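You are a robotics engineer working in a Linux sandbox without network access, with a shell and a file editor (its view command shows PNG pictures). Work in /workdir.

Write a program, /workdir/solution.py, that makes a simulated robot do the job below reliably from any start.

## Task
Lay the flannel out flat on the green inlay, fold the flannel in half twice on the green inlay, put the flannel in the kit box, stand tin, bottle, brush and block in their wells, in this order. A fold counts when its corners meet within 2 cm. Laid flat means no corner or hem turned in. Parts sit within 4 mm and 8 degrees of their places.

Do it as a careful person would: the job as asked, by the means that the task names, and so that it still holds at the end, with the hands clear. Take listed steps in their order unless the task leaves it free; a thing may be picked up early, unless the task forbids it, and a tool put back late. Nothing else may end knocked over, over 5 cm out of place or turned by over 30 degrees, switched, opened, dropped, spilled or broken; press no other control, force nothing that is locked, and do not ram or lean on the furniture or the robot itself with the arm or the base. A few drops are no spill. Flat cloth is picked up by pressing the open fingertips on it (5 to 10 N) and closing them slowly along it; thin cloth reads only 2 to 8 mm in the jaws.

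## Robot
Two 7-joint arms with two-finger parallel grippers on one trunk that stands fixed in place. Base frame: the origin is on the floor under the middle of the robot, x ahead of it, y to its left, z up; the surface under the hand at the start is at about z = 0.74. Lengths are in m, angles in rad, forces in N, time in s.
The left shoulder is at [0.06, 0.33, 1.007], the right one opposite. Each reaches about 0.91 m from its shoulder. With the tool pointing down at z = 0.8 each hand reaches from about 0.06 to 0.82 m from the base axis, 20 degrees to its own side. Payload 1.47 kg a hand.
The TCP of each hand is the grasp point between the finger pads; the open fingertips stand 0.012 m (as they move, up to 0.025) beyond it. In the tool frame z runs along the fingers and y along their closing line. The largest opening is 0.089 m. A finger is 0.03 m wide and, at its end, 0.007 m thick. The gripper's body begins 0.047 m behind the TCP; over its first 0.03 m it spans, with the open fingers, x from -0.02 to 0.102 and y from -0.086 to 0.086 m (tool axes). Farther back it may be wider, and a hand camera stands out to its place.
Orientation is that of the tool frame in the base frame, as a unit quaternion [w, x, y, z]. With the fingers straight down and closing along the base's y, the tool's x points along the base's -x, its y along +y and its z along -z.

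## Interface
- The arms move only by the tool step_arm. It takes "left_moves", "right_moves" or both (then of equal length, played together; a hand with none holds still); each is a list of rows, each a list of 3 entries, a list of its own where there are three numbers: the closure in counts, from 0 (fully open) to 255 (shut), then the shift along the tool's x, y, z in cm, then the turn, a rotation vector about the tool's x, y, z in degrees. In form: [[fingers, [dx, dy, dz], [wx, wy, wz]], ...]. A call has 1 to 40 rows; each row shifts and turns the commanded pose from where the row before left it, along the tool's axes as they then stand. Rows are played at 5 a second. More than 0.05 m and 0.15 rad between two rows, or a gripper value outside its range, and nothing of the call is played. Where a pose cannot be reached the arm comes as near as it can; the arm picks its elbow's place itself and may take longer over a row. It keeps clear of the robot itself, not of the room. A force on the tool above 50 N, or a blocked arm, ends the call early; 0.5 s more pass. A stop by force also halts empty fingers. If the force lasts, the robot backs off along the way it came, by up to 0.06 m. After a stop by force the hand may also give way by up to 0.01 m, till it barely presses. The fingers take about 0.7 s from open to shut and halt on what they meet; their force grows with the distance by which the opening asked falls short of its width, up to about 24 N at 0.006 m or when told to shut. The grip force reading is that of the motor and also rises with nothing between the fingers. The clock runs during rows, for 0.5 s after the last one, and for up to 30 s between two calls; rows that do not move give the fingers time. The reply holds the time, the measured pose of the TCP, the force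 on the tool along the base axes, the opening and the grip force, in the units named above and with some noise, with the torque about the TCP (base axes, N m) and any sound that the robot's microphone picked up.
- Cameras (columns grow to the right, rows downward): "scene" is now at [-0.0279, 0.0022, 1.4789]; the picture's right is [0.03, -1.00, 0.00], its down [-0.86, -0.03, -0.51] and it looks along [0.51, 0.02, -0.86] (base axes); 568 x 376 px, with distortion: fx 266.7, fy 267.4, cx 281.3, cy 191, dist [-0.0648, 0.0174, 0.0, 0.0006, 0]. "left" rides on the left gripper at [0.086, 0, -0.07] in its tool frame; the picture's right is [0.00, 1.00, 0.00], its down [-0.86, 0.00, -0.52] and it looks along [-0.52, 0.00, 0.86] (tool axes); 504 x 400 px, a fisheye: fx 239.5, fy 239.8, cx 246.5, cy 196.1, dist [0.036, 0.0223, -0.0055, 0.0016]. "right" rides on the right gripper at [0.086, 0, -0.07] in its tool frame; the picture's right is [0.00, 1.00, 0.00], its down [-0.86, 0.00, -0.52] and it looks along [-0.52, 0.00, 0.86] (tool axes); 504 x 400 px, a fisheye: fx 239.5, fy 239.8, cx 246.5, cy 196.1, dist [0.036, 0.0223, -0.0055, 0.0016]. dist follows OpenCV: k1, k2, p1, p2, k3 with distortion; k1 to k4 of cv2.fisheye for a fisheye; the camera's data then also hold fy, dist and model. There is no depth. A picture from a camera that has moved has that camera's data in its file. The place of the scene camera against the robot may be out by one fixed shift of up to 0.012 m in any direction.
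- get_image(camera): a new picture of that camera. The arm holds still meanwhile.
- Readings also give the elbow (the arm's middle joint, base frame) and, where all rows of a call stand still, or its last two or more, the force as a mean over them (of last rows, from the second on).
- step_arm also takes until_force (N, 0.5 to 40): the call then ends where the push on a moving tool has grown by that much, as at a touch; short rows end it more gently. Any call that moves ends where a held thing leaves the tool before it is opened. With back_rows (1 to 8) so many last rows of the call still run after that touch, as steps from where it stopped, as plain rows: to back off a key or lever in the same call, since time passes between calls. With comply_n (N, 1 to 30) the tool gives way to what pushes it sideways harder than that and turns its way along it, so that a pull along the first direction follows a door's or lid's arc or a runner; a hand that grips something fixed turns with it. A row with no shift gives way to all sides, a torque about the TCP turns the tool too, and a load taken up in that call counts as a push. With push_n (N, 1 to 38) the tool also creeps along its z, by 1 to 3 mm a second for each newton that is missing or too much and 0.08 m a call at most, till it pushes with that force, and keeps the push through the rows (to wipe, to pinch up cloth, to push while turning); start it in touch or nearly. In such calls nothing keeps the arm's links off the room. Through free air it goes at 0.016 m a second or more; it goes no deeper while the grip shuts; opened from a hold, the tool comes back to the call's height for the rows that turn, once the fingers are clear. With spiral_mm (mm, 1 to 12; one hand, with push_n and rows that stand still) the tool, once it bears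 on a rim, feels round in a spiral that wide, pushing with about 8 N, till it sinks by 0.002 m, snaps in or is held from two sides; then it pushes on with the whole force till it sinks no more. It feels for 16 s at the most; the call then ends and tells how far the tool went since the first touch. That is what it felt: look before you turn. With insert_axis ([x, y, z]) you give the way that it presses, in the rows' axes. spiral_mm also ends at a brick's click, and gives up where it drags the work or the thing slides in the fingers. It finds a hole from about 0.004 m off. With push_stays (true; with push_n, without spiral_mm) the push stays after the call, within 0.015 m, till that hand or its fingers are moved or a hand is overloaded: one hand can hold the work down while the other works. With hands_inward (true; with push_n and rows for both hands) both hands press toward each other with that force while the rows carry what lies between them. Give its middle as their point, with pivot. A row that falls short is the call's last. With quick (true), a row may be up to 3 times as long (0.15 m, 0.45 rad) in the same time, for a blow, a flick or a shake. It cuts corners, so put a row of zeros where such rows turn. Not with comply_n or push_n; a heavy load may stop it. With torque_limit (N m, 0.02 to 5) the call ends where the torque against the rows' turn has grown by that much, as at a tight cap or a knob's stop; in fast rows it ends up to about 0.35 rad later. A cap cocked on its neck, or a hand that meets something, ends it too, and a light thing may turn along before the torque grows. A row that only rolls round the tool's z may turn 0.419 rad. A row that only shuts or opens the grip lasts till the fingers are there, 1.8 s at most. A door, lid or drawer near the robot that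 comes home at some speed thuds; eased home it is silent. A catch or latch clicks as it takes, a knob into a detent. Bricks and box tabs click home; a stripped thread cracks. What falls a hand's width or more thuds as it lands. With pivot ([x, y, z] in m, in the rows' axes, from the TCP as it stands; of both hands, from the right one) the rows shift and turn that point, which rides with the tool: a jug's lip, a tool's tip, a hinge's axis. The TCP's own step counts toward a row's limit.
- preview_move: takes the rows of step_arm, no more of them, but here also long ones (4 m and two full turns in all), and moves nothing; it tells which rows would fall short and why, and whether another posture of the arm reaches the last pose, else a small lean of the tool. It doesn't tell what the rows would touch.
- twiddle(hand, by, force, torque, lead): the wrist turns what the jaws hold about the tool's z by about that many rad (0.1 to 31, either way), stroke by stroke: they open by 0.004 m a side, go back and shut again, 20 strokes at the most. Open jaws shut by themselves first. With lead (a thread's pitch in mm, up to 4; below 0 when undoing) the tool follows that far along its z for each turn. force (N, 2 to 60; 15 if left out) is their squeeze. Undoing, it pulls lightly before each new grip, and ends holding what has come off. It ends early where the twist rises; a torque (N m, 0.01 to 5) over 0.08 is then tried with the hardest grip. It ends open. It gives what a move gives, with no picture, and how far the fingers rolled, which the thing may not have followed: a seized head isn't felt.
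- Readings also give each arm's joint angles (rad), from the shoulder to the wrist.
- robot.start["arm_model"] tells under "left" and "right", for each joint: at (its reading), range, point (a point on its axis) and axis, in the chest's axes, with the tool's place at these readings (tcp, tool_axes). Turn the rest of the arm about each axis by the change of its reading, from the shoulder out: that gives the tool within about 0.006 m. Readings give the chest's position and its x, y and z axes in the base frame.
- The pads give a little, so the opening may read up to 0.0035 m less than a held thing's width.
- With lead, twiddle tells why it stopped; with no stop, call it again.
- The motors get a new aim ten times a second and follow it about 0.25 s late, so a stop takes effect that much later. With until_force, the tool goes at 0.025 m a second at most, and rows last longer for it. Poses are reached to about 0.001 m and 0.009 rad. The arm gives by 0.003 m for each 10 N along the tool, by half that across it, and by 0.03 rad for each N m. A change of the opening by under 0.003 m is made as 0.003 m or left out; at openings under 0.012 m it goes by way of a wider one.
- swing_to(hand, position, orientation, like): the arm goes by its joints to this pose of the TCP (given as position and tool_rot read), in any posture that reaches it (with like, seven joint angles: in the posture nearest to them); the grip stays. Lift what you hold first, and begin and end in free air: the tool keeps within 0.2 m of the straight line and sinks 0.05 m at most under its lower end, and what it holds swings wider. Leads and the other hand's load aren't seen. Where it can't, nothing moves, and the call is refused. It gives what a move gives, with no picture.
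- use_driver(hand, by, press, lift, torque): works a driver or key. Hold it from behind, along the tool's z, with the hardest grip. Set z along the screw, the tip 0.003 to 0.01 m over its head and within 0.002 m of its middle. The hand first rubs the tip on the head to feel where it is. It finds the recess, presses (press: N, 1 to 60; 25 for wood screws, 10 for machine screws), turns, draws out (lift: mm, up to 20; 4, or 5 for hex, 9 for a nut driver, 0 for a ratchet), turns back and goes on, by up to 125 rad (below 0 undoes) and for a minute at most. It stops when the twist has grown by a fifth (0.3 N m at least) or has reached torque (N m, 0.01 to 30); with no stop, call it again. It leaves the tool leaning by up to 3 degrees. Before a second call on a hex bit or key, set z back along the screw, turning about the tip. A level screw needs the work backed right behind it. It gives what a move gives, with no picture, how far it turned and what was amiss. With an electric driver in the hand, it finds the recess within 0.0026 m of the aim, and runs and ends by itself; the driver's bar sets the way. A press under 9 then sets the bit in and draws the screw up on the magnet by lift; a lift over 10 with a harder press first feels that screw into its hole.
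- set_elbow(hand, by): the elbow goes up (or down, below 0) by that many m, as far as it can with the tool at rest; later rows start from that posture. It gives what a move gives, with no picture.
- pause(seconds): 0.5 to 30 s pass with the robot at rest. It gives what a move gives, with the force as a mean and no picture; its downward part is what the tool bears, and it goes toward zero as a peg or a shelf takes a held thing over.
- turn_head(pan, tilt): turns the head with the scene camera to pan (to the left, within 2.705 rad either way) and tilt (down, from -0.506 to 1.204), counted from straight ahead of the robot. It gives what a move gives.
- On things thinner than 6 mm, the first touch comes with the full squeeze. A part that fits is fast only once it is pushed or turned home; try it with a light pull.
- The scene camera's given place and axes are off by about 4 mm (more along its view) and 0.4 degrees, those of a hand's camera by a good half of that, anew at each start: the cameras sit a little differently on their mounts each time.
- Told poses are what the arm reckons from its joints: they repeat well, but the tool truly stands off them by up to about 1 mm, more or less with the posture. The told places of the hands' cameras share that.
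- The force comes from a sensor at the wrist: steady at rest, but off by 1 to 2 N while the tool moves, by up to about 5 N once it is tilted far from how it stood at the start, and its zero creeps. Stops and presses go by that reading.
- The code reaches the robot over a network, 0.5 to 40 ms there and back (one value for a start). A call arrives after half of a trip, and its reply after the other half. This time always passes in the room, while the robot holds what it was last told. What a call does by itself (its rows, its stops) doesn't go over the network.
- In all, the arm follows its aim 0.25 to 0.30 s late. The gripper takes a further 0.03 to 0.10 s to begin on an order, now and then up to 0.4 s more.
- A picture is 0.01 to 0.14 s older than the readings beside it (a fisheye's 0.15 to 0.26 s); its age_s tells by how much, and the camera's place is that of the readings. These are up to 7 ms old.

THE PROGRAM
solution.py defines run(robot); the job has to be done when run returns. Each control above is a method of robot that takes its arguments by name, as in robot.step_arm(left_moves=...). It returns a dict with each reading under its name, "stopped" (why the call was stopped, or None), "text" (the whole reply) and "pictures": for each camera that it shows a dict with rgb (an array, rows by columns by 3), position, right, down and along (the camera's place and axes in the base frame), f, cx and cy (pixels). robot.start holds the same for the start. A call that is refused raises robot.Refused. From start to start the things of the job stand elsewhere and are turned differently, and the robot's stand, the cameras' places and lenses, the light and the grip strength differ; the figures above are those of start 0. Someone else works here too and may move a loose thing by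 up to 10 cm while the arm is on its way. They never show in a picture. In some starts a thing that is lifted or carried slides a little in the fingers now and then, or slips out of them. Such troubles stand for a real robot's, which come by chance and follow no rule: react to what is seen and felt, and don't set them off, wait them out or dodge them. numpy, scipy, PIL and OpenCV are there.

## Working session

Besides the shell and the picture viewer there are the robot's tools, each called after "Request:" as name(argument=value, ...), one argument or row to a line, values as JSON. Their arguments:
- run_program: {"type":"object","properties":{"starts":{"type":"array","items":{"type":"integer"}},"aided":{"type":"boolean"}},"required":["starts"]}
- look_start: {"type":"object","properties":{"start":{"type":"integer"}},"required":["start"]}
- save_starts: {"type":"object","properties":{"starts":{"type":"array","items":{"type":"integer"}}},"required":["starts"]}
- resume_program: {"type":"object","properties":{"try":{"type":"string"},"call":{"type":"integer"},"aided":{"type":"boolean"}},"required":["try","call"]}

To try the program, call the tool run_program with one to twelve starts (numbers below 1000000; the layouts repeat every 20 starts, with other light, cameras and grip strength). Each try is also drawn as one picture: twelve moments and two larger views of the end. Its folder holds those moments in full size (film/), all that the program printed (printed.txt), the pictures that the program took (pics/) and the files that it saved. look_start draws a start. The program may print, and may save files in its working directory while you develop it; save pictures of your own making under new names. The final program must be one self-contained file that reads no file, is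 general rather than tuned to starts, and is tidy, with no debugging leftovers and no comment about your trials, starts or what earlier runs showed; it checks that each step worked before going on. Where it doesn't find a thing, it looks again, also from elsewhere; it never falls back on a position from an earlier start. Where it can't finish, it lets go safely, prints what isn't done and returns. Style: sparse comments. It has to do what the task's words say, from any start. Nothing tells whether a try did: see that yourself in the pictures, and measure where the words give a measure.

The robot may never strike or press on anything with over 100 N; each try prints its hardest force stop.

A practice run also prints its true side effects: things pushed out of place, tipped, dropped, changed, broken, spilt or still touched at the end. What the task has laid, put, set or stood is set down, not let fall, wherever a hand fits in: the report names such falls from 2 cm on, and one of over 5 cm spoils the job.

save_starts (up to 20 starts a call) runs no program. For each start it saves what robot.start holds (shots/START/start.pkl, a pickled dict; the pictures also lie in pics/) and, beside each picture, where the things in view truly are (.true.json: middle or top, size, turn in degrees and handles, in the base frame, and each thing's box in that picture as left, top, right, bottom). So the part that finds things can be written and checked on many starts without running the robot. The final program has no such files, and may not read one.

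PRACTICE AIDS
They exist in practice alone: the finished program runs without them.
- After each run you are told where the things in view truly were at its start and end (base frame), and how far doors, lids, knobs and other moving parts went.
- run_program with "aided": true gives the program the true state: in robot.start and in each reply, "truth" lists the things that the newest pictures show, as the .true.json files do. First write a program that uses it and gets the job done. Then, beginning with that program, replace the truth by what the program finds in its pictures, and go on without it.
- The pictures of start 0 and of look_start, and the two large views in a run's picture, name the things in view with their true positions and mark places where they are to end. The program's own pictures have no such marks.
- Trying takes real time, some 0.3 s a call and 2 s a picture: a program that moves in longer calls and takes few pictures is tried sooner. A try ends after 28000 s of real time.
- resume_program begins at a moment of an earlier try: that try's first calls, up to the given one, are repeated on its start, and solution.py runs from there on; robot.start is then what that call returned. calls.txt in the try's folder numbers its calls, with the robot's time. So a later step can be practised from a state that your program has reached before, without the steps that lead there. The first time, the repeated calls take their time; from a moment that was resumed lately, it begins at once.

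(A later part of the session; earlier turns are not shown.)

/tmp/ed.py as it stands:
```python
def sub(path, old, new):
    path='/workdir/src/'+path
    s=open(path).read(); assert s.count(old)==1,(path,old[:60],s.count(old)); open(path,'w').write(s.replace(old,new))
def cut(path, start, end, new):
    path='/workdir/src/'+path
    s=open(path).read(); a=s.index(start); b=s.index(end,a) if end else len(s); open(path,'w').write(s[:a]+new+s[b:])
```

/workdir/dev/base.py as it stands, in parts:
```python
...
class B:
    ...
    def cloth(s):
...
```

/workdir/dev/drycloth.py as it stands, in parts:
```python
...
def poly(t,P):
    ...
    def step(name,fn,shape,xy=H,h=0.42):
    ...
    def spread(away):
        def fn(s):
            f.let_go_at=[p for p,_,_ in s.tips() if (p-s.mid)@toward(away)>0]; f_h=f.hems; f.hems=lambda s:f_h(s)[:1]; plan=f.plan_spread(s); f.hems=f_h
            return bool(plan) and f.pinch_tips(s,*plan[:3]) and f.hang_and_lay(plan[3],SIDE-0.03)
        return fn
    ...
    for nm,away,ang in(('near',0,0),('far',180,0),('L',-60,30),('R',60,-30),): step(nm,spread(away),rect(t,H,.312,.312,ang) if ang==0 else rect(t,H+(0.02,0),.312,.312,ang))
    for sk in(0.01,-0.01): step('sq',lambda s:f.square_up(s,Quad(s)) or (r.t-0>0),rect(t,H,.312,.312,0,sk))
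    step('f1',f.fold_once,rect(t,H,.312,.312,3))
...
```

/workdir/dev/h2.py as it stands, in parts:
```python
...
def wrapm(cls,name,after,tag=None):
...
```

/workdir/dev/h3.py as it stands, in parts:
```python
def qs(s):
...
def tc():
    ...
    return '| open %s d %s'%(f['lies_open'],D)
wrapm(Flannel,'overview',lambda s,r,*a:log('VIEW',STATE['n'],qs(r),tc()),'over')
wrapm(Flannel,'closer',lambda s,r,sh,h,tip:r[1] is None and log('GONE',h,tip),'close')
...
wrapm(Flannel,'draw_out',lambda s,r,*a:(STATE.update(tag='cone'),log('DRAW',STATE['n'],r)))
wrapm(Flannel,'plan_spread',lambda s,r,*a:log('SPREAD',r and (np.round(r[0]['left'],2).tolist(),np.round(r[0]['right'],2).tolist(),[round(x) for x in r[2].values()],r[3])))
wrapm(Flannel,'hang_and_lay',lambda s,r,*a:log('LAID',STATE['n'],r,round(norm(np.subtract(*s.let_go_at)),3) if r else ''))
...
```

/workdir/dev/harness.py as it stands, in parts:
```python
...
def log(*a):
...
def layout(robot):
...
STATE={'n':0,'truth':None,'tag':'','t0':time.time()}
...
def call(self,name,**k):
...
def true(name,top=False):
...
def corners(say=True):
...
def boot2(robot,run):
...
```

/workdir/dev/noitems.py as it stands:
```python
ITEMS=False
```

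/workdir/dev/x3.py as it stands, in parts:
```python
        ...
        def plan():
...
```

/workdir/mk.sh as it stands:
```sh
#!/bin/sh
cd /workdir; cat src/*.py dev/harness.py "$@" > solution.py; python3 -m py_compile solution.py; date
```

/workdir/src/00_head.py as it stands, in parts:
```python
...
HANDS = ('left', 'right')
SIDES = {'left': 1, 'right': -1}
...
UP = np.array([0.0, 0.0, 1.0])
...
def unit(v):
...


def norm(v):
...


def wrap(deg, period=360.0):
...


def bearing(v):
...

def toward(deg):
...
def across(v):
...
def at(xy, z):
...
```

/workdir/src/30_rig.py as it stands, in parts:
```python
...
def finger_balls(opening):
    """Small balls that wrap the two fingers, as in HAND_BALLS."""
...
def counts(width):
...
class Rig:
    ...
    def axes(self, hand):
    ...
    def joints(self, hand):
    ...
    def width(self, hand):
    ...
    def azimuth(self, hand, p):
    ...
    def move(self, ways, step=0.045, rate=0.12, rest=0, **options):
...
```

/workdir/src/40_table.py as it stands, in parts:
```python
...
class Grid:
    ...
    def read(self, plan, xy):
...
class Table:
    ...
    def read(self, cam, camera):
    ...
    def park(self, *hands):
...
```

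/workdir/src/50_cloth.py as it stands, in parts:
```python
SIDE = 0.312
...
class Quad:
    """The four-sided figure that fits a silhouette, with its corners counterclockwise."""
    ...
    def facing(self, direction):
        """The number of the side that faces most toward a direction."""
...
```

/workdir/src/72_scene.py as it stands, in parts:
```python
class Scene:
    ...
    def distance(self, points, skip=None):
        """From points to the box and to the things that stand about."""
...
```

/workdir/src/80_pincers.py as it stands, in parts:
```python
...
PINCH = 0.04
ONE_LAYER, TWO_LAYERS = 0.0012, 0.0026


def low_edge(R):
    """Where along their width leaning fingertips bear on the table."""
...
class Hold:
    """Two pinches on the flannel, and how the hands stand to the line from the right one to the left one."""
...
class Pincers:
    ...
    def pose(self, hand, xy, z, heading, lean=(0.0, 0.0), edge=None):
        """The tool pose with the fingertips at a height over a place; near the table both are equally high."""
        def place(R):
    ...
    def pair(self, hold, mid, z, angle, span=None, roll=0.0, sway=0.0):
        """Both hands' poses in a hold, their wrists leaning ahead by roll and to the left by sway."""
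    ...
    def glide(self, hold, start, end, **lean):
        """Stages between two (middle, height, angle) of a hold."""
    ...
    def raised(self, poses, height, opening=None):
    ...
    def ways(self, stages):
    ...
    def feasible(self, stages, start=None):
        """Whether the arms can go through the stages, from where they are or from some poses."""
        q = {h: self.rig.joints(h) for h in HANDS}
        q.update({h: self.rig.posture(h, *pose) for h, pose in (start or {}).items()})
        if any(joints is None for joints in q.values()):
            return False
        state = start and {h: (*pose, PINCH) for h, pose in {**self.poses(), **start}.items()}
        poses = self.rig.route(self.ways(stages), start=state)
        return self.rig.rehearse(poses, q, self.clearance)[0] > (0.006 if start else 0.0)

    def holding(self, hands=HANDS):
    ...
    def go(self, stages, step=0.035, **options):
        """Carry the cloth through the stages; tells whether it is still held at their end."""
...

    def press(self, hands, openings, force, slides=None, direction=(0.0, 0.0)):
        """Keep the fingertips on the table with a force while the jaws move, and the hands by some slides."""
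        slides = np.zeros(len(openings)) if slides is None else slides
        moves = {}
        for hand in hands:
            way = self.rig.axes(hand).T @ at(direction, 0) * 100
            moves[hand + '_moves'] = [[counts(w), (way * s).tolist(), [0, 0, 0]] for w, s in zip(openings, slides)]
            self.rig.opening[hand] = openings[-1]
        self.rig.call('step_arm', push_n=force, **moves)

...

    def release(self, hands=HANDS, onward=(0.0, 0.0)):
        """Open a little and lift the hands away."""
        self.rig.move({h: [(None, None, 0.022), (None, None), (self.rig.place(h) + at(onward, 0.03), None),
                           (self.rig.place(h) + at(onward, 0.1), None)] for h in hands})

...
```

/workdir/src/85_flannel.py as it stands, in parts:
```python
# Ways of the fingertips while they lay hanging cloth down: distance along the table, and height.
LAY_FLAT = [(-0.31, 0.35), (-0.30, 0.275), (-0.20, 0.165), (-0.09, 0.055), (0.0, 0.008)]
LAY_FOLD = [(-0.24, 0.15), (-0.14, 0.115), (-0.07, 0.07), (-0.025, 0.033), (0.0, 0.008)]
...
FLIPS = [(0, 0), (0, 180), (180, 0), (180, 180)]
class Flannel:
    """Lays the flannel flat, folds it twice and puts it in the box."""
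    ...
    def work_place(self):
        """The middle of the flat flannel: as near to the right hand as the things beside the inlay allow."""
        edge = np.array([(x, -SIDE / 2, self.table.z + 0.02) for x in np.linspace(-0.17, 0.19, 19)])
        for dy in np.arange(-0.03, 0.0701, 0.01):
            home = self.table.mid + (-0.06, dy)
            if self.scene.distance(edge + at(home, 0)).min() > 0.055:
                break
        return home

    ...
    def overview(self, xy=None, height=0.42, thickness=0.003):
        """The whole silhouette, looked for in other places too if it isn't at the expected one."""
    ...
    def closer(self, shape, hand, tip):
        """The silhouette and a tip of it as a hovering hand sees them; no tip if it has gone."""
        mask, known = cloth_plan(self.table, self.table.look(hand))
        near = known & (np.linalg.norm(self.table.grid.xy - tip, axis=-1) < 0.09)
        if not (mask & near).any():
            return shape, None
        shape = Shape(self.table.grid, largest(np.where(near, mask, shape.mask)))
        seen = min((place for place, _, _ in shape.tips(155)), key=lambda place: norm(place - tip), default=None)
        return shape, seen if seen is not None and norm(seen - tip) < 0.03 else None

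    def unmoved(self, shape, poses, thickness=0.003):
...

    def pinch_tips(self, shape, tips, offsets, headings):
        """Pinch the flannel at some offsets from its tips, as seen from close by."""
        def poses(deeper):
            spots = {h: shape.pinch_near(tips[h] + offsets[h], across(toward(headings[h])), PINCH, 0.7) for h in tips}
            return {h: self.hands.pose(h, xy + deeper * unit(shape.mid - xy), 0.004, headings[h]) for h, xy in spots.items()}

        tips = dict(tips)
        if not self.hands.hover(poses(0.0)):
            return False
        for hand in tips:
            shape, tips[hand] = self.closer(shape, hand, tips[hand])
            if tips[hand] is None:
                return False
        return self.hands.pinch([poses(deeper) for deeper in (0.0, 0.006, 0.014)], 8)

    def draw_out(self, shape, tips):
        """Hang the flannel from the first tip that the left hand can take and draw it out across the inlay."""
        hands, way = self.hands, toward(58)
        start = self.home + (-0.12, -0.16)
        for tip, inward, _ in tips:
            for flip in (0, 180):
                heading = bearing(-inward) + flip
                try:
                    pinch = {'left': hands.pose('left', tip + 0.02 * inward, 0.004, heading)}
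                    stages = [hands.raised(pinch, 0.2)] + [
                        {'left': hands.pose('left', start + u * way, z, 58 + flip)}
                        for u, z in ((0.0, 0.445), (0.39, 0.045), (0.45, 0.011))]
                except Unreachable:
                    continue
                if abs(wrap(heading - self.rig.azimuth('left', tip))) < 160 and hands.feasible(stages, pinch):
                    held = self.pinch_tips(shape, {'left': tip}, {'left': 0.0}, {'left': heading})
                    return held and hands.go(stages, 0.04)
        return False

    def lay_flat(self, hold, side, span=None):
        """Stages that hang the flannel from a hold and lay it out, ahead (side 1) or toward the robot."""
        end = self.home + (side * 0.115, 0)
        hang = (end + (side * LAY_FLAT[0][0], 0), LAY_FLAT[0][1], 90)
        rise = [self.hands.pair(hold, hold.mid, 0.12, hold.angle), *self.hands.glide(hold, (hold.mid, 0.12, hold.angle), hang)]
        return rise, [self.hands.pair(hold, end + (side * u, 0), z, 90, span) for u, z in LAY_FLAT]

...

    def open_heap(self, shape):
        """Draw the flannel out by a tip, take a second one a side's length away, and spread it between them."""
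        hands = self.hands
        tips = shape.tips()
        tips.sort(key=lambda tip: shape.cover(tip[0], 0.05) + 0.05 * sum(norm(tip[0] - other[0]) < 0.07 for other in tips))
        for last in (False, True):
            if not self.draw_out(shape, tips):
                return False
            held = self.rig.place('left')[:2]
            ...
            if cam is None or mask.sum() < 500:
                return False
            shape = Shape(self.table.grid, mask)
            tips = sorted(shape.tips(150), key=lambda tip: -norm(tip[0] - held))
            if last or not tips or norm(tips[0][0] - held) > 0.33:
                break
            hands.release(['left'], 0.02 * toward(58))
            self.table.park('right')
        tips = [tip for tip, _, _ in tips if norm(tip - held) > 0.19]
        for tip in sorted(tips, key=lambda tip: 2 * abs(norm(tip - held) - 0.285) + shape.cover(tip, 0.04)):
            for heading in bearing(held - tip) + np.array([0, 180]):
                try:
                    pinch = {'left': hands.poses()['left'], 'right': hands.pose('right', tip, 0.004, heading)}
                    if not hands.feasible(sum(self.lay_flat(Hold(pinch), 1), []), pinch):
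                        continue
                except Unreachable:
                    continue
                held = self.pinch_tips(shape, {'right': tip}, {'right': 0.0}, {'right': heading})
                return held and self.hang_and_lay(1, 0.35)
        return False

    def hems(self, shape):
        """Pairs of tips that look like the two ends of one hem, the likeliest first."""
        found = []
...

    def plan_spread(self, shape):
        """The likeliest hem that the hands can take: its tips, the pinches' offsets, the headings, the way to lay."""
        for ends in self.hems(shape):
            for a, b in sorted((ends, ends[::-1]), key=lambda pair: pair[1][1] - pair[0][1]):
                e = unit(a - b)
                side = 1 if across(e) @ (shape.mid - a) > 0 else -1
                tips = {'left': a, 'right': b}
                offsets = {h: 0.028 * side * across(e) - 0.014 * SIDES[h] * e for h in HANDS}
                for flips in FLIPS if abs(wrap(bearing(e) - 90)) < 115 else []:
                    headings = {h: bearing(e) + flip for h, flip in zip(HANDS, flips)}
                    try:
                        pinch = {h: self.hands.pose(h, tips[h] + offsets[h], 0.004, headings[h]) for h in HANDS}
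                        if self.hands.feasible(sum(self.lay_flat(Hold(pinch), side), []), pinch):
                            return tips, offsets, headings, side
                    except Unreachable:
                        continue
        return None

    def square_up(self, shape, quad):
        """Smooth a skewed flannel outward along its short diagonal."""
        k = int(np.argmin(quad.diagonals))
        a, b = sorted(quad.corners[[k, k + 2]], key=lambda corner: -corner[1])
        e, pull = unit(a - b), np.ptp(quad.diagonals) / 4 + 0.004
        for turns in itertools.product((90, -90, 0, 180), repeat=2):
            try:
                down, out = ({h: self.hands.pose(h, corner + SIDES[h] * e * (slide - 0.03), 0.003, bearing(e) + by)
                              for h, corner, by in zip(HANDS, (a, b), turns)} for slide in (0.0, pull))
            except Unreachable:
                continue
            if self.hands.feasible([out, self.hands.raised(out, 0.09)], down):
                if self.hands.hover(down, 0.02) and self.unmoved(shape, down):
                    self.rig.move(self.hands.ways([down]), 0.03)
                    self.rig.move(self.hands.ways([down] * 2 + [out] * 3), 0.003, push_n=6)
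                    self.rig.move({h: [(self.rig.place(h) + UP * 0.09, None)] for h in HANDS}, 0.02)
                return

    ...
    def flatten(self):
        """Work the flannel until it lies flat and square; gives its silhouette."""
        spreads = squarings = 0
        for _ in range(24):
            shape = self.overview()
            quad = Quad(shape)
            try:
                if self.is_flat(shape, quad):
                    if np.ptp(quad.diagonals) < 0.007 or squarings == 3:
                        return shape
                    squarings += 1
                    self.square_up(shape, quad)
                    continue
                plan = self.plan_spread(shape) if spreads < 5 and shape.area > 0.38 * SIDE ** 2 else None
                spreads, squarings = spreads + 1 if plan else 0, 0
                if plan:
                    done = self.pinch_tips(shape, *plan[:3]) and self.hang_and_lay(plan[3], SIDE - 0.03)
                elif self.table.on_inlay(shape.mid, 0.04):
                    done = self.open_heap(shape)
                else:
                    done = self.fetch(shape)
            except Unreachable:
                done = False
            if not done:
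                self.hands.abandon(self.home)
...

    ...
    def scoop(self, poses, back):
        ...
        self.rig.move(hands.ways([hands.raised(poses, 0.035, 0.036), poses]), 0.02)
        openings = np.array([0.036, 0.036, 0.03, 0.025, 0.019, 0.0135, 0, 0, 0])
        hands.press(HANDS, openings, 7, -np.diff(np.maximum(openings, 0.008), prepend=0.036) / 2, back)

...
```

```bash
cd /workdir && cp -r src /tmp/src_ctx4a && cat > /tmp/e.py <<'EOF'
exec(open('/tmp/ed.py').read())
P='80_pincers.py'; F='85_flannel.py'
cut(P,"    def press(self, hands, openings","    def release(self",'''    def fits(self, poses):
        """Whether the open fingers stand clear of the box and the things."""
        fingers = finger_balls(PINCH)
        return all(np.min(self.scene.distance(p + fingers[:, :3] @ R.T) - fingers[:, 3]) > 0.012 for p, R in poses.values())

    def press(self, hands, openings, force, staying=None):
        """Keep the fingertips on the table with a force while the jaws move.

        A hand with a direction in staying moves so that its finger on that side stays where it stands.
        """
        moves = {}
        for hand in hands:
            way = self.rig.axes(hand).T @ at((staying or {}).get(hand, (0, 0)), 0) * 100
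            steps = -np.diff(np.maximum(np.r_[self.rig.opening[hand], openings], 0.003)) / 2
            moves[hand + '_moves'] = [[counts(w), (way * s).tolist(), [0, 0, 0]] for w, s in zip(openings, steps)]
            self.rig.opening[hand] = openings[-1]
        self.rig.call('step_arm', push_n=force, **moves)

    def pinch(self, tries, force, least=None, staying=None):
        """Pinch at one set of poses after the other, until each hand holds at least its thickness of cloth."""
        todo = list(tries[0])
        for poses in tries:
            poses = {h: poses[h] for h in todo}
            self.rig.move(self.ways([self.raised(poses, 0.03, PINCH), poses]), 0.03)
            self.press(todo, CLOSING, force, staying)
            shut = {h: (poses[h][0] + at((staying or {}).get(h, (0, 0)), 0) * 0.0185, poses[h][1]) for h in todo}
            self.rig.move(self.ways([self.raised(shut, 0.035)]), rest=3)
            todo = [h for h in todo if self.rig.width(h) < (least or {}).get(h, ONE_LAYER)]
            if not todo:
                return True
            partly = [h for h in todo if self.holding([h])]
            if partly:
                self.rig.move({h: [shut[h]] for h in partly}, 0.012)
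                self.press(partly, OPENING, 6, staying)
        return False

''')
sub(P,"ONE_LAYER, TWO_LAYERS = 0.0012, 0.0026\n","""ONE_LAYER, TWO_LAYERS = 0.0012, 0.0026
CLOSING = [PINCH, PINCH, PINCH, 0.031, 0.022, 0.0135, 0, 0]
OPENING = [0, 0, 0.014, 0.022, 0.03, 0.038, 0.046, 0.046]
""")
sub(F,"LAY_FLAT = [(-0.31, 0.35), (-0.30, 0.275), (-0.20, 0.165), (-0.09, 0.055), (0.0, 0.008)]","LAY_FLAT = [(-0.32, 0.35), (-0.31, 0.29), (-0.21, 0.175), (-0.1, 0.065), (-0.02, 0.028)]\nCORNER, TUCK = 0.03, 0.0")
sub(F,"""            home = self.table.mid + (-0.06, dy)
""","""            home = self.table.mid + (np.clip(0.47 - self.table.mid[0], -0.06, -0.01), dy)
""")
sub(F,"""        seen = min((place for place, _, _ in shape.tips(155)), key=lambda place: norm(place - tip), default=None)
        return shape, seen if seen is not None and norm(seen - tip) < 0.03 else None
""","""        for places, reach in (([place for place, _, _ in shape.tips(155)], 0.03), (shape.line, 0.02)):
            seen = min(places, key=lambda place: norm(place - tip), default=tip + 1)
            if norm(seen - tip) < reach:
                return shape, seen
        return shape, None
""")
sub(F,"def pinch_tips(self, shape, tips, offsets, headings):","def pinch_tips(self, shape, tips, offsets, headings, staying=None):")
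sub(F,"        return self.hands.pinch([poses(deeper) for deeper in (0.0, 0.006, 0.014)], 8)","        return self.hands.pinch([poses(deeper) for deeper in (0.0, 0.006, 0.014)], 8, staying=staying)")
sub(F,"""                if abs(wrap(heading - self.rig.azimuth('left', tip))) < 160 and hands.feasible(stages, pinch):""","""                if abs(wrap(heading - self.rig.azimuth('left', tip))) < 160 and hands.feasible(stages, pinch):""")
sub(P,'''        q = {h: self.rig.joints(h) for h in HANDS}
        q.update(''','''        if start and not self.fits(start):
            return False
        q = {h: self.rig.joints(h) for h in HANDS}
        q.update(''')
sub(P,"for p, R in poses.values())\n\n    def press","\n                   for p, R in poses.values() if norm(p - self.rig.place('left')) > 1e-6)\n\n    def press") if False else None
cut(F,"    def lay_flat(self","    def open_heap(",'''    def lay_flat(self, hold, end, side, span=None):
        """Stages that hang the flannel from a hold and lay it out to an end, ahead (side 1) or toward the robot."""
        span = span or hold.span
        hang = (end + (side * LAY_FLAT[0][0], 0), LAY_FLAT[0][1], 90)
        rise = [self.hands.pair(hold, hold.mid, 0.12, hold.angle), *self.hands.glide(hold, (hold.mid, 0.12, hold.angle), hang)]
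        lay = [self.hands.pair(hold, end + (side * u, 0), z, 90, span) for u, z in LAY_FLAT]
        return rise, lay + [self.hands.pair(hold, end, 0.007, 90, span - TUCK)]

    def hang_and_lay(self, end, side, taut):
        """Lift what both hands hold, draw it taut and lay it out."""
        hands, rig = self.hands, self.rig
        hold = Hold(hands.poses())
        if not hands.go(self.lay_flat(hold, end, side)[0], 0.04, rest=2):
            return False
        span = hold.span
        if span < taut - 0.008:
            before = norm(rig.place('left') - rig.place('right'))
            felt = rig.move(hands.ways(self.lay_flat(hold, end, side, taut)[1][:1]), 0.02, until_force=2.0)
            span += norm(rig.place('left') - rig.place('right')) - before - (0.006 if felt else 0.0)
        lay = self.lay_flat(hold, end, side, span)[1]
        if not hands.holding() or not hands.go(lay):
            return False
        self.let_go_at = [p[:2] for p, _ in lay[-1].values()]
        return True

    def spread(self, shape, tips, offsets, headings, staying, side):
        """Hang the flannel from the ends of a hem, lay it out and smooth those corners outward."""
        hands = self.hands
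        if not self.pinch_tips(shape, tips, offsets, headings, staying):
            return False
        if not self.hang_and_lay(self.home + (side * 0.144, 0), side, SIDE - 2 * CORNER - PINCH + 0.003):
            return False
        hands.press(HANDS, OPENING, 5, {h: np.array([0, -SIDES[h] * (1 + TUCK / 0.043)]) for h in HANDS})
        self.rig.move({h: [(self.rig.place(h) + UP * 0.1, None)] for h in HANDS})
        return True

''')
sub(F,"""        tips = [tip for tip, _, _ in tips if norm(tip - held) > 0.19]
""","""        tips = [tip for tip, _, _ in tips if norm(tip - held) > 0.19]
        end = np.array([np.clip(0.57, self.table.mid[0] + 0.01, self.table.mid[0] + 0.08), self.home[1] + 0.05])
""")
sub(F,"self.lay_flat(Hold(pinch), 1), []), pinch)","self.lay_flat(Hold(pinch), end, 1), []), pinch)")
sub(F,"""                held = self.pinch_tips(shape, {'right': tip}, {'right': 0.0}, {'right': heading})
                return held and self.hang_and_lay(1, 0.35)
""","""                held = self.pinch_tips(shape, {'right': tip}, {'right': 0.0}, {'right': heading})
                if not held or not self.hang_and_lay(end, 1, 0.35):
                    return False
                hands.release(HANDS, (0.02, 0.0))
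                return True
""")
cut(F,"    def plan_spread(self","    def square_up(",'''    def plan_spread(self, shape):
        """The likeliest hem that the hands can take, as the arguments of spread."""
        hands = self.hands
        for ends in self.hems(shape):
            for a, b in sorted((ends, ends[::-1]), key=lambda pair: pair[1][1] - pair[0][1]):
                e = unit(a - b)
                side = 1 if across(e) @ (shape.mid - a) > 0 else -1
                tips, staying = {'left': a, 'right': b}, {h: -SIDES[h] * e for h in HANDS}
                offsets = {h: 0.012 * side * across(e) + CORNER * staying[h] for h in HANDS}
                for flips in FLIPS if abs(wrap(bearing(e) - 90)) < 115 else []:
                    headings = {h: bearing(e) - 90 + flip for h, flip in zip(HANDS, flips)}
                    try:
                        wide, shut = ({h: hands.pose(h, tips[h] + offsets[h] + slide * staying[h], 0.004, headings[h])
                                       for h in HANDS} for slide in (0.0, PINCH / 2))
                        stages = self.lay_flat(Hold(shut), self.home + (side * 0.144, 0), side)
                    except Unreachable:
                        continue
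                    if hands.feasible([shut, *stages[0], *stages[1]], wide):
                        return tips, offsets, headings, staying, side
        return None

''')
sub(F,"done = self.pinch_tips(shape, *plan[:3]) and self.hang_and_lay(plan[3], SIDE - 0.03)","done = self.spread(shape, *plan)")
sub(F,"""        openings = np.array([0.036, 0.036, 0.03, 0.025, 0.019, 0.0135, 0, 0, 0])
        hands.press(HANDS, openings, 7, -np.diff(np.maximum(openings, 0.008), prepend=0.036) / 2, back)""","""        hands.press(HANDS, [0.036, 0.036, 0.03, 0.025, 0.019, 0.0135, 0, 0, 0], 7, {h: 0.9 * back for h in HANDS})""")
sub(F,"for _ in range(24):","for _ in range(ROUNDS):")
sub(F,"CORNER, TUCK = 0.03, 0.0","CORNER, TUCK, ROUNDS = 0.03, 0.0, 16")
EOF
python3 /tmp/e.py && python3 - <<'EOF'
s=open('/workdir/dev/drycloth.py').read()
s=s.replace("return bool(plan) and f.pinch_tips(s,*plan[:3]) and f.hang_and_lay(plan[3],SIDE-0.03)","return bool(plan) and f.spread(s,*plan)")
s=s.replace("    for sk in(0.01,-0.01)","""    E=np.array([np.clip(0.57,G[0]+0.01,G[0]+0.08),H[1]+0.05]); step('tri',spread(0),poly(t,[E+(0,0.21),E+(-0.225,0),E+(0,-0.21)]))
    for sk in(0.01,-0.01)""").replace("f.hems=lambda s:f_h(s)[:1]","f.hems=lambda s:f_h(s)[:1 if s.area>0.07 else 2]")
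open('/workdir/dev/drycloth.py','w').write(s)
s=open('/workdir/dev/h3.py').read()
s=s.replace("[round(x) for x in r[2].values()],r[3])","[round(x) for x in r[2].values()],r[4])")
open('/workdir/dev/h3.py','w').write(s)
EOF
(python3 dev/drycloth.py 0 1 2 3 4 5 6 7 8 9 > /tmp/d1.txt 2>&1 &); python3 dev/drycloth.py 10 11 12 13 14 15 16 17 18 19 > /tmp/d2.txt 2>&1; sleep 15; cat /tmp/d1.txt /tmp/d2.txt | sed -E 's/,[0-9]+s\)/)/g' | cut -c1-220
```

```text
0 [0.47 0.1 ] -0.02 heap(0) near(11) far(0) L FALSE(0) R(11) tri(11) sq(0) sq(0) f1(14) f2(14) box(14) in(0) fetch FALSE(0) short 0 gap 0.021 sw 12 4s
1 [0.48 0.16] 0.0 heap(0) near(20) far(0) L FALSE(0) R(20) tri(20) sq(0) sq(0) f1(14) f2(14) box(14) in(0) fetch FALSE(0) short 0 gap 0.028 sw 12 5s
2 [0.52 0.05] -0.03 heap(8) near(8) far(0) L(8) R FALSE(0) tri(8) sq(0) sq(0) f1(16) f2(14) box(14) in(0) fetch FALSE(0) short 0 gap 0.018 sw 9 4s
3 [0.47 0.15] 0.0 heap(0) near(17) far(0) L FALSE(0) R(17) tri(17) sq(0) sq(0) f1(14) f2(14) box(24) in(0) fetch FALSE(0) short 0 gap 0.029 sw 12 5s
4 [0.48 0.09] 0.07 heap(0) near(20) far(0) L FALSE(0) R(20) tri(20) sq(0) sq(0) f1(14) f2(14) box(14) in(0) fetch FALSE(0) short 0 gap 0.028 sw 12 5s
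5 [0.58 0.05] -0.03 heap(14) near(17) far(0) L(17) R FALSE(0) tri(17) sq(0) sq(0) f1(28) f2(14) box(23) in(0) fetch FALSE(0) short 0 gap 0.016 sw 6 6s
6 [0.62 0.21] -0.03 heap(0) near(38) far(20) L FALSE(0) R FALSE(0) tri(38) sq(0) sq(0) f1(17) f2(16) box(21) in(0) fetch FALSE(0) short 0 gap 0.027 sw 7 12s
7 [0.47 0.16] 0.02 heap(0) near(20) far(0) L FALSE(0) R(20) tri(23) sq(0) sq(0) f1(14) f2(14) box(14) in(0) fetch FALSE(0) short 0 gap 0.021 sw 13 6s
8 [0.53 0.2 ] -0.02 heap(0) near(23) far(0) L FALSE(0) R(23) tri(23) sq(0) sq(0) f1(14) f2(14) box(21) in(0) fetch FALSE(0) short 0 gap 0.020 sw 10 6s
9 [0.51 0.2 ] 0.01 heap(0) near(26) far(5) L FALSE(0) R(26) tri(26) sq(0) sq(0) f1(14) f2(14) box(21) in(0) fetch FALSE(0) short 0 gap 0.018 sw 10 6s
10 [0.53 0.15] 0.04 heap(0) near(23) far(2) L FALSE(0) R(23) tri(26) sq(0) sq(0) f1(14) f2(14) box(14) in(0) fetch FALSE(0) short 0 gap 0.018 sw 10 6s
11 [0.46 0.14] 0.02 heap(0) near(17) far(0) L FALSE(0) R(17) tri(17) sq(0) sq(0) f1(14) f2(14) box(14) in(0) fetch FALSE(0) short 0 gap 0.026 sw 9 5s
12 [0.47 0.15] 0.07 heap(0) near(23) far(2) L FALSE(0) R(23) tri(26) sq(0) sq(0) f1(14) f2(14) GOFAIL ABANDON box(14) in(0) fetch FALSE(0) short 0 gap 0.016 sw 8 6s
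13 [0.48 0.21] -0.01 heap(0) near(23) far(2) L FALSE(0) R(23) tri(23) sq(0) sq(0) f1(14) f2(14) box(21) in(0) fetch FALSE(0) short 0 gap 0.017 sw 9 6s
14 [0.53 0.19] 0.04 heap(0) near(29) far(8) L FALSE(0) R(29) tri(29) sq(0) sq(0) f1(14) f2(14) box(21) in(0) fetch FALSE(0) short 0 gap 0.011 sw 8 8s
15 [0.52 0.09] 0.01 heap(0) near(14) far(0) L FALSE(0) R(14) tri(17) sq(0) sq(0) f1(14) f2(14) box(29) in(0) fetch FALSE(0) short 0 gap 0.040 sw 11 5s
16 [0.57 0.15] -0.03 heap(0) near(23) far(0) L FALSE(0) R(23) tri(23) sq(0) sq(0) f1(14) f2(14) box(35) in(0) fetch FALSE(0) short 0 gap 0.040 sw 11 6s
17 [0.47 0.15] 0.03 heap(0) near(20) far(0) L FALSE(0) R(20) tri(20) sq(0) sq(0) f1(14) f2(14) box(14) in(0) fetch FALSE(0) short 0 gap 0.021 sw 12 5s
18 [0.47 0.14] -0.01 heap(0) near(17) far(0) L FALSE(0) R(17) tri(17) sq(0) sq(0) f1(14) f2(14) box(21) in(0) fetch FALSE(0) short 0 gap 0.034 sw 8 5s
19 [0.51 0.15] 0.02 heap(0) near(23) far(0) L FALSE(0) R FALSE(0) tri(23) sq(0) sq(0) f1(14) f2(14) box(14) in(0) fetch FALSE(0) short 0 gap 0.023 sw 8 5s
```

```bash
cd /workdir && python3 - <<'EOF'
s=open('/workdir/dev/h3.py').read()
s=s.replace("wrapm(Flannel,'overview',lambda s,r,*a:log('VIEW',STATE['n'],qs(r),tc()),'over')","""def tuck(s):
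    f=true('flannel')
    if not f or s.area<0.7*SIDE**2: return ''
    q=Quad(s); C=np.array(f['own_corners'])[:,:2]; k=q.facing(toward(0))
    return 'tuck FR,FL,NL,NR %s'%[int(1e3*np.linalg.norm(C-q.corners[(k+i)%4],axis=1).min()) for i in range(4)]
wrapm(Flannel,'overview',lambda s,r,*a:log('VIEW',STATE['n'],qs(r),tc(),tuck(r)),'over')""")
open('/workdir/dev/h3.py','w').write(s)
EOF
cat > dev/x4.py <<'EOF'
def run(robot):
    global CORNER,TUCK,ROUNDS
    L=layout(robot); rig,t,sc=boot2(robot,'022_start%d'%L); f=Flannel(sc)
    CORNER,TUCK=[(0.03,0),(0.04,0),(0.03,0.02),(0.04,0.02),(0.03,0)][L%5]; ROUNDS=5; log('variant',CORNER,TUCK)
    t.park(); f.is_flat=lambda *a:False
    try: f.flatten()
    except Trouble: pass
    f.overview()
EOF
./mk.sh dev/h2.py dev/h3.py dev/noitems.py dev/x4.py
```

```text
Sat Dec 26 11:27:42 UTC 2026
```

Request:
run_program(
  starts=[0,1,2,3,4,5,6,7,8,9],
  aided=true,
)

```text
start 0: the program ran to its end; ended at 211 s after 101 calls; force stops 0; side effects: none; picture: runs/027_start0/film.png
truly, at the start (base frame, m): flannel middle [0.469, 0.105, 0.756], its own corners [[0.581, 0.131, 0.741], [0.478, 0.104, 0.74], [0.302, 0.063, 0.741], [0.522, 0.137, 0.749]], 26% lying open; green inlay top [0.47, 0.1, 0.74], turned -90.0 degrees; kit box top [0.343, -0.265, 0.746], turned -109.0 degrees; kit box middle [0.374, -0.276, 0.755], turned -109.0 degrees; polish tin middle [0.623, -0.325, 0.763], turned 105.0 degrees; cleaner bottle middle [0.623, -0.41, 0.751], turned -173.0 degrees; round brush middle [0.633, -0.209, 0.773], turned 112.0 degrees; buffing block middle [0.606, -0.16, 0.776], turned -126.0 degrees; small goods board middle [0.614, -0.243, 0.743], turned -82.0 degrees
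truly, at the end (base frame, m): flannel middle [0.455, 0.072, 0.742], its own corners [[0.303, 0.208, 0.741], [0.594, 0.21, 0.741], [0.606, -0.079, 0.743], [0.298, -0.076, 0.741]], 94% lying open; green inlay top [0.47, 0.1, 0.74], turned -90.0 degrees; kit box top [0.343, -0.265, 0.746], turned -109.0 degrees; kit box middle [0.374, -0.276, 0.755], turned -109.0 degrees; polish tin middle [0.623, -0.325, 0.763], turned 105.0 degrees; cleaner bottle middle [0.623, -0.41, 0.751], turned -173.0 degrees; round brush middle [0.633, -0.209, 0.773], turned 112.0 degrees; buffing block middle [0.606, -0.16, 0.776], turned -126.0 degrees; small goods board middle [0.614, -0.243, 0.743], turned -82.0 degrees

start 1: the program ran to its end; ended at 206 s after 92 calls; force stops 0; side effects: none; picture: runs/027_start1/film.png
truly, at the start (base frame, m): flannel middle [0.405, 0.153, 0.754], its own corners [[0.519, 0.179, 0.741], [0.415, 0.157, 0.741], [0.26, 0.087, 0.741], [0.404, 0.235, 0.741]], 26% lying open; green inlay top [0.47, 0.15, 0.74], turned -90.0 degrees; kit box top [0.419, -0.174, 0.746], turned 92.0 degrees; kit box middle [0.386, -0.175, 0.755], turned 92.0 degrees; polish tin middle [0.634, -0.228, 0.763], turned 42.0 degrees; cleaner bottle middle [0.584, -0.308, 0.782], turned 58.0 degrees; round brush middle [0.615, -0.119, 0.773], turned -27.0 degrees; buffing block middle [0.632, -0.071, 0.776], turned 8.0 degrees; small goods board middle [0.606, -0.189, 0.743], turned -88.0 degrees
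truly, at the end (base frame, m): flannel middle [0.441, 0.161, 0.743], its own corners [[0.595, 0.314, 0.75], [0.574, 0.007, 0.742], [0.323, 0.028, 0.743], [0.31, 0.297, 0.74]], 87% lying open; green inlay top [0.47, 0.15, 0.74], turned -90.0 degrees; kit box top [0.419, -0.174, 0.746], turned 92.0 degrees; kit box middle [0.386, -0.175, 0.755], turned 92.0 degrees; polish tin middle [0.634, -0.228, 0.763], turned 42.0 degrees; cleaner bottle middle [0.584, -0.308, 0.782], turned 58.0 degrees; round brush middle [0.615, -0.119, 0.773], turned -27.0 degrees; buffing block middle [0.632, -0.071, 0.776], turned 8.0 degrees; small goods board middle [0.606, -0.189, 0.743], turned -88.0 degrees

start 2: the program ran to its end; ended at 166 s after 84 calls; force stops 0; side effects: none; picture: runs/027_start2/film.png
truly, at the start (base frame, m): flannel middle [0.479, -0.01, 0.754], its own corners [[0.618, -0.016, 0.742], [0.493, -0.021, 0.741], [0.353, -0.102, 0.741], [0.458, 0.07, 0.741]], 28% lying open; green inlay top [0.52, 0.05, 0.74], turned -90.0 degrees; kit box top [0.391, -0.314, 0.746], turned -89.0 degrees; kit box middle [0.424, -0.314, 0.755], turned -89.0 degrees; polish tin middle [0.621, -0.355, 0.763], turned -112.0 degrees; cleaner bottle middle [0.616, -0.471, 0.751], turned -3.0 degrees; round brush middle [0.646, -0.253, 0.773], turned -109.0 degrees; buffing block middle [0.586, -0.203, 0.767], turned 92.0 degrees; small goods board middle [0.64, -0.31, 0.743], turned -90.0 degrees
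truly, at the end (base frame, m): flannel middle [0.474, 0.02, 0.743], its own corners [[0.322, 0.172, 0.752], [0.628, 0.169, 0.741], [0.619, -0.122, 0.747], [0.365, -0.105, 0.748]], 92% lying open; green inlay top [0.52, 0.05, 0.74], turned -90.0 degrees; kit box top [0.391, -0.314, 0.746], turned -89.0 degrees; kit box middle [0.424, -0.314, 0.755], turned -89.0 degrees; polish tin middle [0.621, -0.355, 0.763], turned -112.0 degrees; cleaner bottle middle [0.616, -0.471, 0.751], turned -3.0 degrees; round brush middle [0.646, -0.253, 0.773], turned -109.0 degrees; buffing block middle [0.586, -0.203, 0.767], turned 92.0 degrees; small goods board middle [0.64, -0.31, 0.743], turned -90.0 degrees

start 3: the program ran to its end; ended at 211 s after 98 calls; force stops 0; side effects: none; picture: runs/027_start3/film.png
truly, at the start (base frame, m): flannel middle [0.432, 0.085, 0.758], its own corners [[0.535, 0.14, 0.748], [0.467, 0.081, 0.74], [0.329, -0.033, 0.741], [0.382, 0.193, 0.741]], 28% lying open; green inlay top [0.47, 0.15, 0.74], turned -90.0 degrees; kit box top [0.366, -0.334, 0.746], turned -25.0 degrees; kit box middle [0.38, -0.304, 0.755], turned -25.0 degrees; polish tin middle [0.608, -0.277, 0.763], turned -91.0 degrees; cleaner bottle middle [0.577, -0.347, 0.782], turned 173.0 degrees; round brush middle [0.608, -0.205, 0.773], turned -91.0 degrees; buffing block middle [0.597, -0.08, 0.77], turned -178.0 degrees; small goods board middle [0.608, -0.241, 0.743], turned -91.0 degrees
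truly, at the end (base frame, m): flannel middle [0.477, 0.13, 0.745], its own corners [[0.616, 0.284, 0.741], [0.314, 0.254, 0.741], [0.373, 0.014, 0.741], [0.608, 0.026, 0.746]], 84% lying open; green inlay top [0.47, 0.15, 0.74], turned -90.0 degrees; kit box top [0.366, -0.334, 0.746], turned -25.0 degrees; kit box middle [0.38, -0.304, 0.755], turned -25.0 degrees; polish tin middle [0.608, -0.277, 0.763], turned -91.0 degrees; cleaner bottle middle [0.577, -0.347, 0.782], turned 173.0 degrees; round brush middle [0.608, -0.205, 0.773], turned -91.0 degrees; buffing block middle [0.597, -0.08, 0.77], turned -178.0 degrees; small goods board middle [0.608, -0.241, 0.743], turned -91.0 degrees

start 4: the program ran to its end; ended at 324 s after 136 calls; force stops 0; side effects: none; picture: runs/027_start4/film.png
truly, at the start (base frame, m): flannel middle [0.395, 0.075, 0.756], its own corners [[0.509, 0.09, 0.752], [0.406, 0.073, 0.74], [0.253, 0.061, 0.741], [0.433, 0.121, 0.747]], 27% lying open; green inlay top [0.47, 0.1, 0.74], turned -90.0 degrees; kit box top [0.363, -0.247, 0.746], turned 176.0 degrees; kit box middle [0.361, -0.28, 0.755], turned 176.0 degrees; polish tin middle [0.542, -0.3, 0.76], turned -94.0 degrees; cleaner bottle middle [0.544, -0.203, 0.776], turned 0.0 degrees; round brush middle [0.667, -0.386, 0.757], turned -93.0 degrees; buffing block middle [0.65, -0.088, 0.752], turned 164.0 degrees; small goods board middle [0.59, -0.26, 0.743], turned -90.0 degrees
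truly, at the end (base frame, m): flannel middle [0.534, 0.217, 0.747], its own corners [[0.552, 0.006, 0.762], [0.44, 0.21, 0.74], [0.576, 0.424, 0.752], [0.483, 0.207, 0.741]], 29% lying open; green inlay top [0.47, 0.1, 0.74], turned -90.0 degrees; kit box top [0.363, -0.247, 0.746], turned 176.0 degrees; kit box middle [0.361, -0.28, 0.755], turned 176.0 degrees; polish tin middle [0.542, -0.3, 0.76], turned -94.0 degrees; cleaner bottle middle [0.544, -0.203, 0.776], turned 0.0 degrees; round brush middle [0.667, -0.386, 0.757], turned -93.0 degrees; buffing block middle [0.65, -0.088, 0.752], turned 164.0 degrees; small goods board middle [0.59, -0.26, 0.743], turned -90.0 degrees

start 5: the program ran to its end; ended at 284 s after 120 calls; force stops 0; side effects: none; picture: runs/027_start5/film.png
truly, at the start (base frame, m): flannel middle [0.578, -0.015, 0.757], its own corners [[0.679, 0.05, 0.741], [0.576, 0.007, 0.741], [0.438, -0.137, 0.741], [0.609, 0.041, 0.742]], 30% lying open; green inlay top [0.57, 0.05, 0.74], turned -90.0 degrees; kit box top [0.436, -0.372, 0.746], turned -89.0 degrees; kit box middle [0.469, -0.371, 0.755], turned -89.0 degrees; polish tin middle [0.704, -0.337, 0.763], turned 31.0 degrees; cleaner bottle middle [0.629, -0.424, 0.766], turned 43.0 degrees; round brush middle [0.716, -0.267, 0.773], turned 93.0 degrees; buffing block middle [0.612, -0.218, 0.752], turned -102.0 degrees; small goods board middle [0.696, -0.318, 0.743], turned -93.0 degrees
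truly, at the end (base frame, m): flannel middle [0.539, 0.063, 0.748], its own corners [[0.621, 0.268, 0.749], [0.431, 0.139, 0.759], [0.493, -0.139, 0.752], [0.483, 0.007, 0.75]], 48% lying open; green inlay top [0.57, 0.05, 0.74], turned -90.0 degrees; kit box top [0.436, -0.372, 0.746], turned -89.0 degrees; kit box middle [0.469, -0.371, 0.755], turned -89.0 degrees; polish tin middle [0.704, -0.337, 0.763], turned 31.0 degrees; cleaner bottle middle [0.629, -0.424, 0.766], turned 43.0 degrees; round brush middle [0.716, -0.267, 0.773], turned 93.0 degrees; buffing block middle [0.612, -0.218, 0.752], turned -102.0 degrees; small goods board middle [0.696, -0.318, 0.743], turned -93.0 degrees

start 6: the program ran to its end; ended at 322 s after 131 calls; force stops 0; side effects: none; picture: runs/027_start6/film.png
truly, at the start (base frame, m): flannel middle [0.563, 0.195, 0.757], its own corners [[0.664, 0.249, 0.741], [0.554, 0.23, 0.741], [0.406, 0.108, 0.741], [0.604, 0.249, 0.762]], 29% lying open; green inlay top [0.62, 0.2, 0.74], turned -90.0 degrees; kit box top [0.543, -0.209, 0.746], turned 5.0 degrees; kit box middle [0.54, -0.176, 0.755], turned 5.0 degrees; polish tin middle [0.721, -0.193, 0.763], turned -84.0 degrees; cleaner bottle middle [0.751, -0.273, 0.782], turned -163.0 degrees; round brush middle [0.74, -0.13, 0.773], turned 84.0 degrees; buffing block middle [0.731, -0.077, 0.776], turned -7.0 degrees; small goods board middle [0.717, -0.158, 0.743], turned -84.0 degrees
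truly, at the end (base frame, m): flannel middle [0.587, 0.266, 0.747], its own corners [[0.558, 0.396, 0.744], [0.419, 0.219, 0.758], [0.635, 0.061, 0.741], [0.621, 0.302, 0.74]], 49% lying open; green inlay top [0.62, 0.2, 0.74], turned -90.0 degrees; kit box top [0.543, -0.209, 0.746], turned 5.0 degrees; kit box middle [0.54, -0.176, 0.755], turned 5.0 degrees; polish tin middle [0.721, -0.193, 0.763], turned -84.0 degrees; cleaner bottle middle [0.751, -0.273, 0.782], turned -163.0 degrees; round brush middle [0.74, -0.13, 0.773], turned 84.0 degrees; buffing block middle [0.731, -0.077, 0.776], turned -7.0 degrees; small goods board middle [0.717, -0.158, 0.743], turned -84.0 degrees

start 7: the program ran to its end; ended at 197 s after 90 calls; force stops 0; side effects: none; picture: runs/027_start7/film.png
truly, at the start (base frame, m): flannel middle [0.433, 0.14, 0.756], its own corners [[0.543, 0.164, 0.741], [0.435, 0.138, 0.741], [0.283, 0.102, 0.741], [0.439, 0.207, 0.741]], 25% lying open; green inlay top [0.47, 0.15, 0.74], turned -90.0 degrees; kit box top [0.402, -0.146, 0.746], turned 175.0 degrees; kit box middle [0.4, -0.179, 0.755], turned 175.0 degrees; polish tin middle [0.594, -0.255, 0.763], turned -42.0 degrees; cleaner bottle middle [0.598, -0.379, 0.751], turned -172.0 degrees; round brush middle [0.594, -0.171, 0.773], turned -83.0 degrees; buffing block middle [0.576, -0.051, 0.752], turned 109.0 degrees; small goods board middle [0.598, -0.207, 0.743], turned -83.0 degrees
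truly, at the end (base frame, m): flannel middle [0.412, 0.241, 0.744], its own corners [[0.285, 0.084, 0.754], [0.315, 0.338, 0.746], [0.597, 0.371, 0.751], [0.323, 0.313, 0.741]], 50% lying open; green inlay top [0.47, 0.15, 0.74], turned -90.0 degrees; kit box top [0.402, -0.146, 0.746], turned 175.0 degrees; kit box middle [0.4, -0.179, 0.755], turned 175.0 degrees; polish tin middle [0.594, -0.255, 0.763], turned -42.0 degrees; cleaner bottle middle [0.598, -0.379, 0.751], turned -172.0 degrees; round brush middle [0.594, -0.171, 0.773], turned -83.0 degrees; buffing block middle [0.576, -0.051, 0.752], turned 109.0 degrees; small goods board middle [0.598, -0.207, 0.743], turned -83.0 degrees

start 8: the program ran to its end; ended at 195 s after 88 calls; force stops 0; side effects: none; picture: runs/027_start8/film.png
truly, at the start (base frame, m): flannel middle [0.505, 0.189, 0.755], its own corners [[0.61, 0.185, 0.741], [0.507, 0.177, 0.741], [0.357, 0.114, 0.741], [0.549, 0.271, 0.741]], 30% lying open; green inlay top [0.52, 0.2, 0.74], turned -90.0 degrees; kit box top [0.423, -0.146, 0.746], turned -177.0 degrees; kit box middle [0.425, -0.179, 0.755], turned -177.0 degrees; polish tin middle [0.626, -0.235, 0.763], turned 130.0 degrees; cleaner bottle middle [0.721, -0.258, 0.751], turned -88.0 degrees; round brush middle [0.633, -0.134, 0.773], turned -20.0 degrees; buffing block middle [0.63, -0.048, 0.776], turned 11.0 degrees; small goods board middle [0.644, -0.16, 0.743], turned -88.0 degrees
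truly, at the end (base frame, m): flannel middle [0.487, 0.208, 0.744], its own corners [[0.416, 0.026, 0.74], [0.33, 0.283, 0.767], [0.58, 0.412, 0.761], [0.506, 0.141, 0.75]], 71% lying open; green inlay top [0.52, 0.2, 0.74], turned -90.0 degrees; kit box top [0.423, -0.146, 0.746], turned -177.0 degrees; kit box middle [0.425, -0.179, 0.755], turned -177.0 degrees; polish tin middle [0.626, -0.235, 0.763], turned 130.0 degrees; cleaner bottle middle [0.721, -0.258, 0.751], turned -88.0 degrees; round brush middle [0.633, -0.134, 0.773], turned -20.0 degrees; buffing block middle [0.63, -0.048, 0.776], turned 11.0 degrees; small goods board middle [0.644, -0.16, 0.743], turned -88.0 degrees

start 9: the program ran to its end; ended at 191 s after 94 calls; force stops 0; side effects: none; picture: runs/027_start9/film.png
truly, at the start (base frame, m): flannel middle [0.455, 0.167, 0.756], its own corners [[0.557, 0.209, 0.741], [0.467, 0.186, 0.741], [0.318, 0.086, 0.741], [0.462, 0.243, 0.741]], 29% lying open; green inlay top [0.52, 0.2, 0.74], turned -90.0 degrees; kit box top [0.442, -0.126, 0.746], turned -167.0 degrees; kit box middle [0.449, -0.158, 0.755], turned -167.0 degrees; polish tin middle [0.657, -0.292, 0.762], turned 2.0 degrees; cleaner bottle middle [0.714, -0.059, 0.751], turned 91.0 degrees; round brush middle [0.669, -0.108, 0.773], turned -78.0 degrees; buffing block middle [0.64, -0.06, 0.776], turned -90.0 degrees; small goods board middle [0.64, -0.16, 0.743], turned -90.0 degrees
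truly, at the end (base frame, m): flannel middle [0.453, 0.215, 0.745], its own corners [[0.316, 0.1, 0.741], [0.579, 0.087, 0.754], [0.598, 0.37, 0.749], [0.317, 0.338, 0.741]], 83% lying open; green inlay top [0.52, 0.2, 0.74], turned -90.0 degrees; kit box top [0.442, -0.126, 0.746], turned -167.0 degrees; kit box middle [0.449, -0.158, 0.755], turned -167.0 degrees; polish tin middle [0.657, -0.292, 0.762], turned 2.0 degrees; cleaner bottle middle [0.714, -0.059, 0.751], turned 91.0 degrees; round brush middle [0.669, -0.108, 0.773], turned -78.0 degrees; buffing block middle [0.64, -0.06, 0.776], turned -90.0 degrees; small goods board middle [0.64, -0.16, 0.743], turned -90.0 degrees
```

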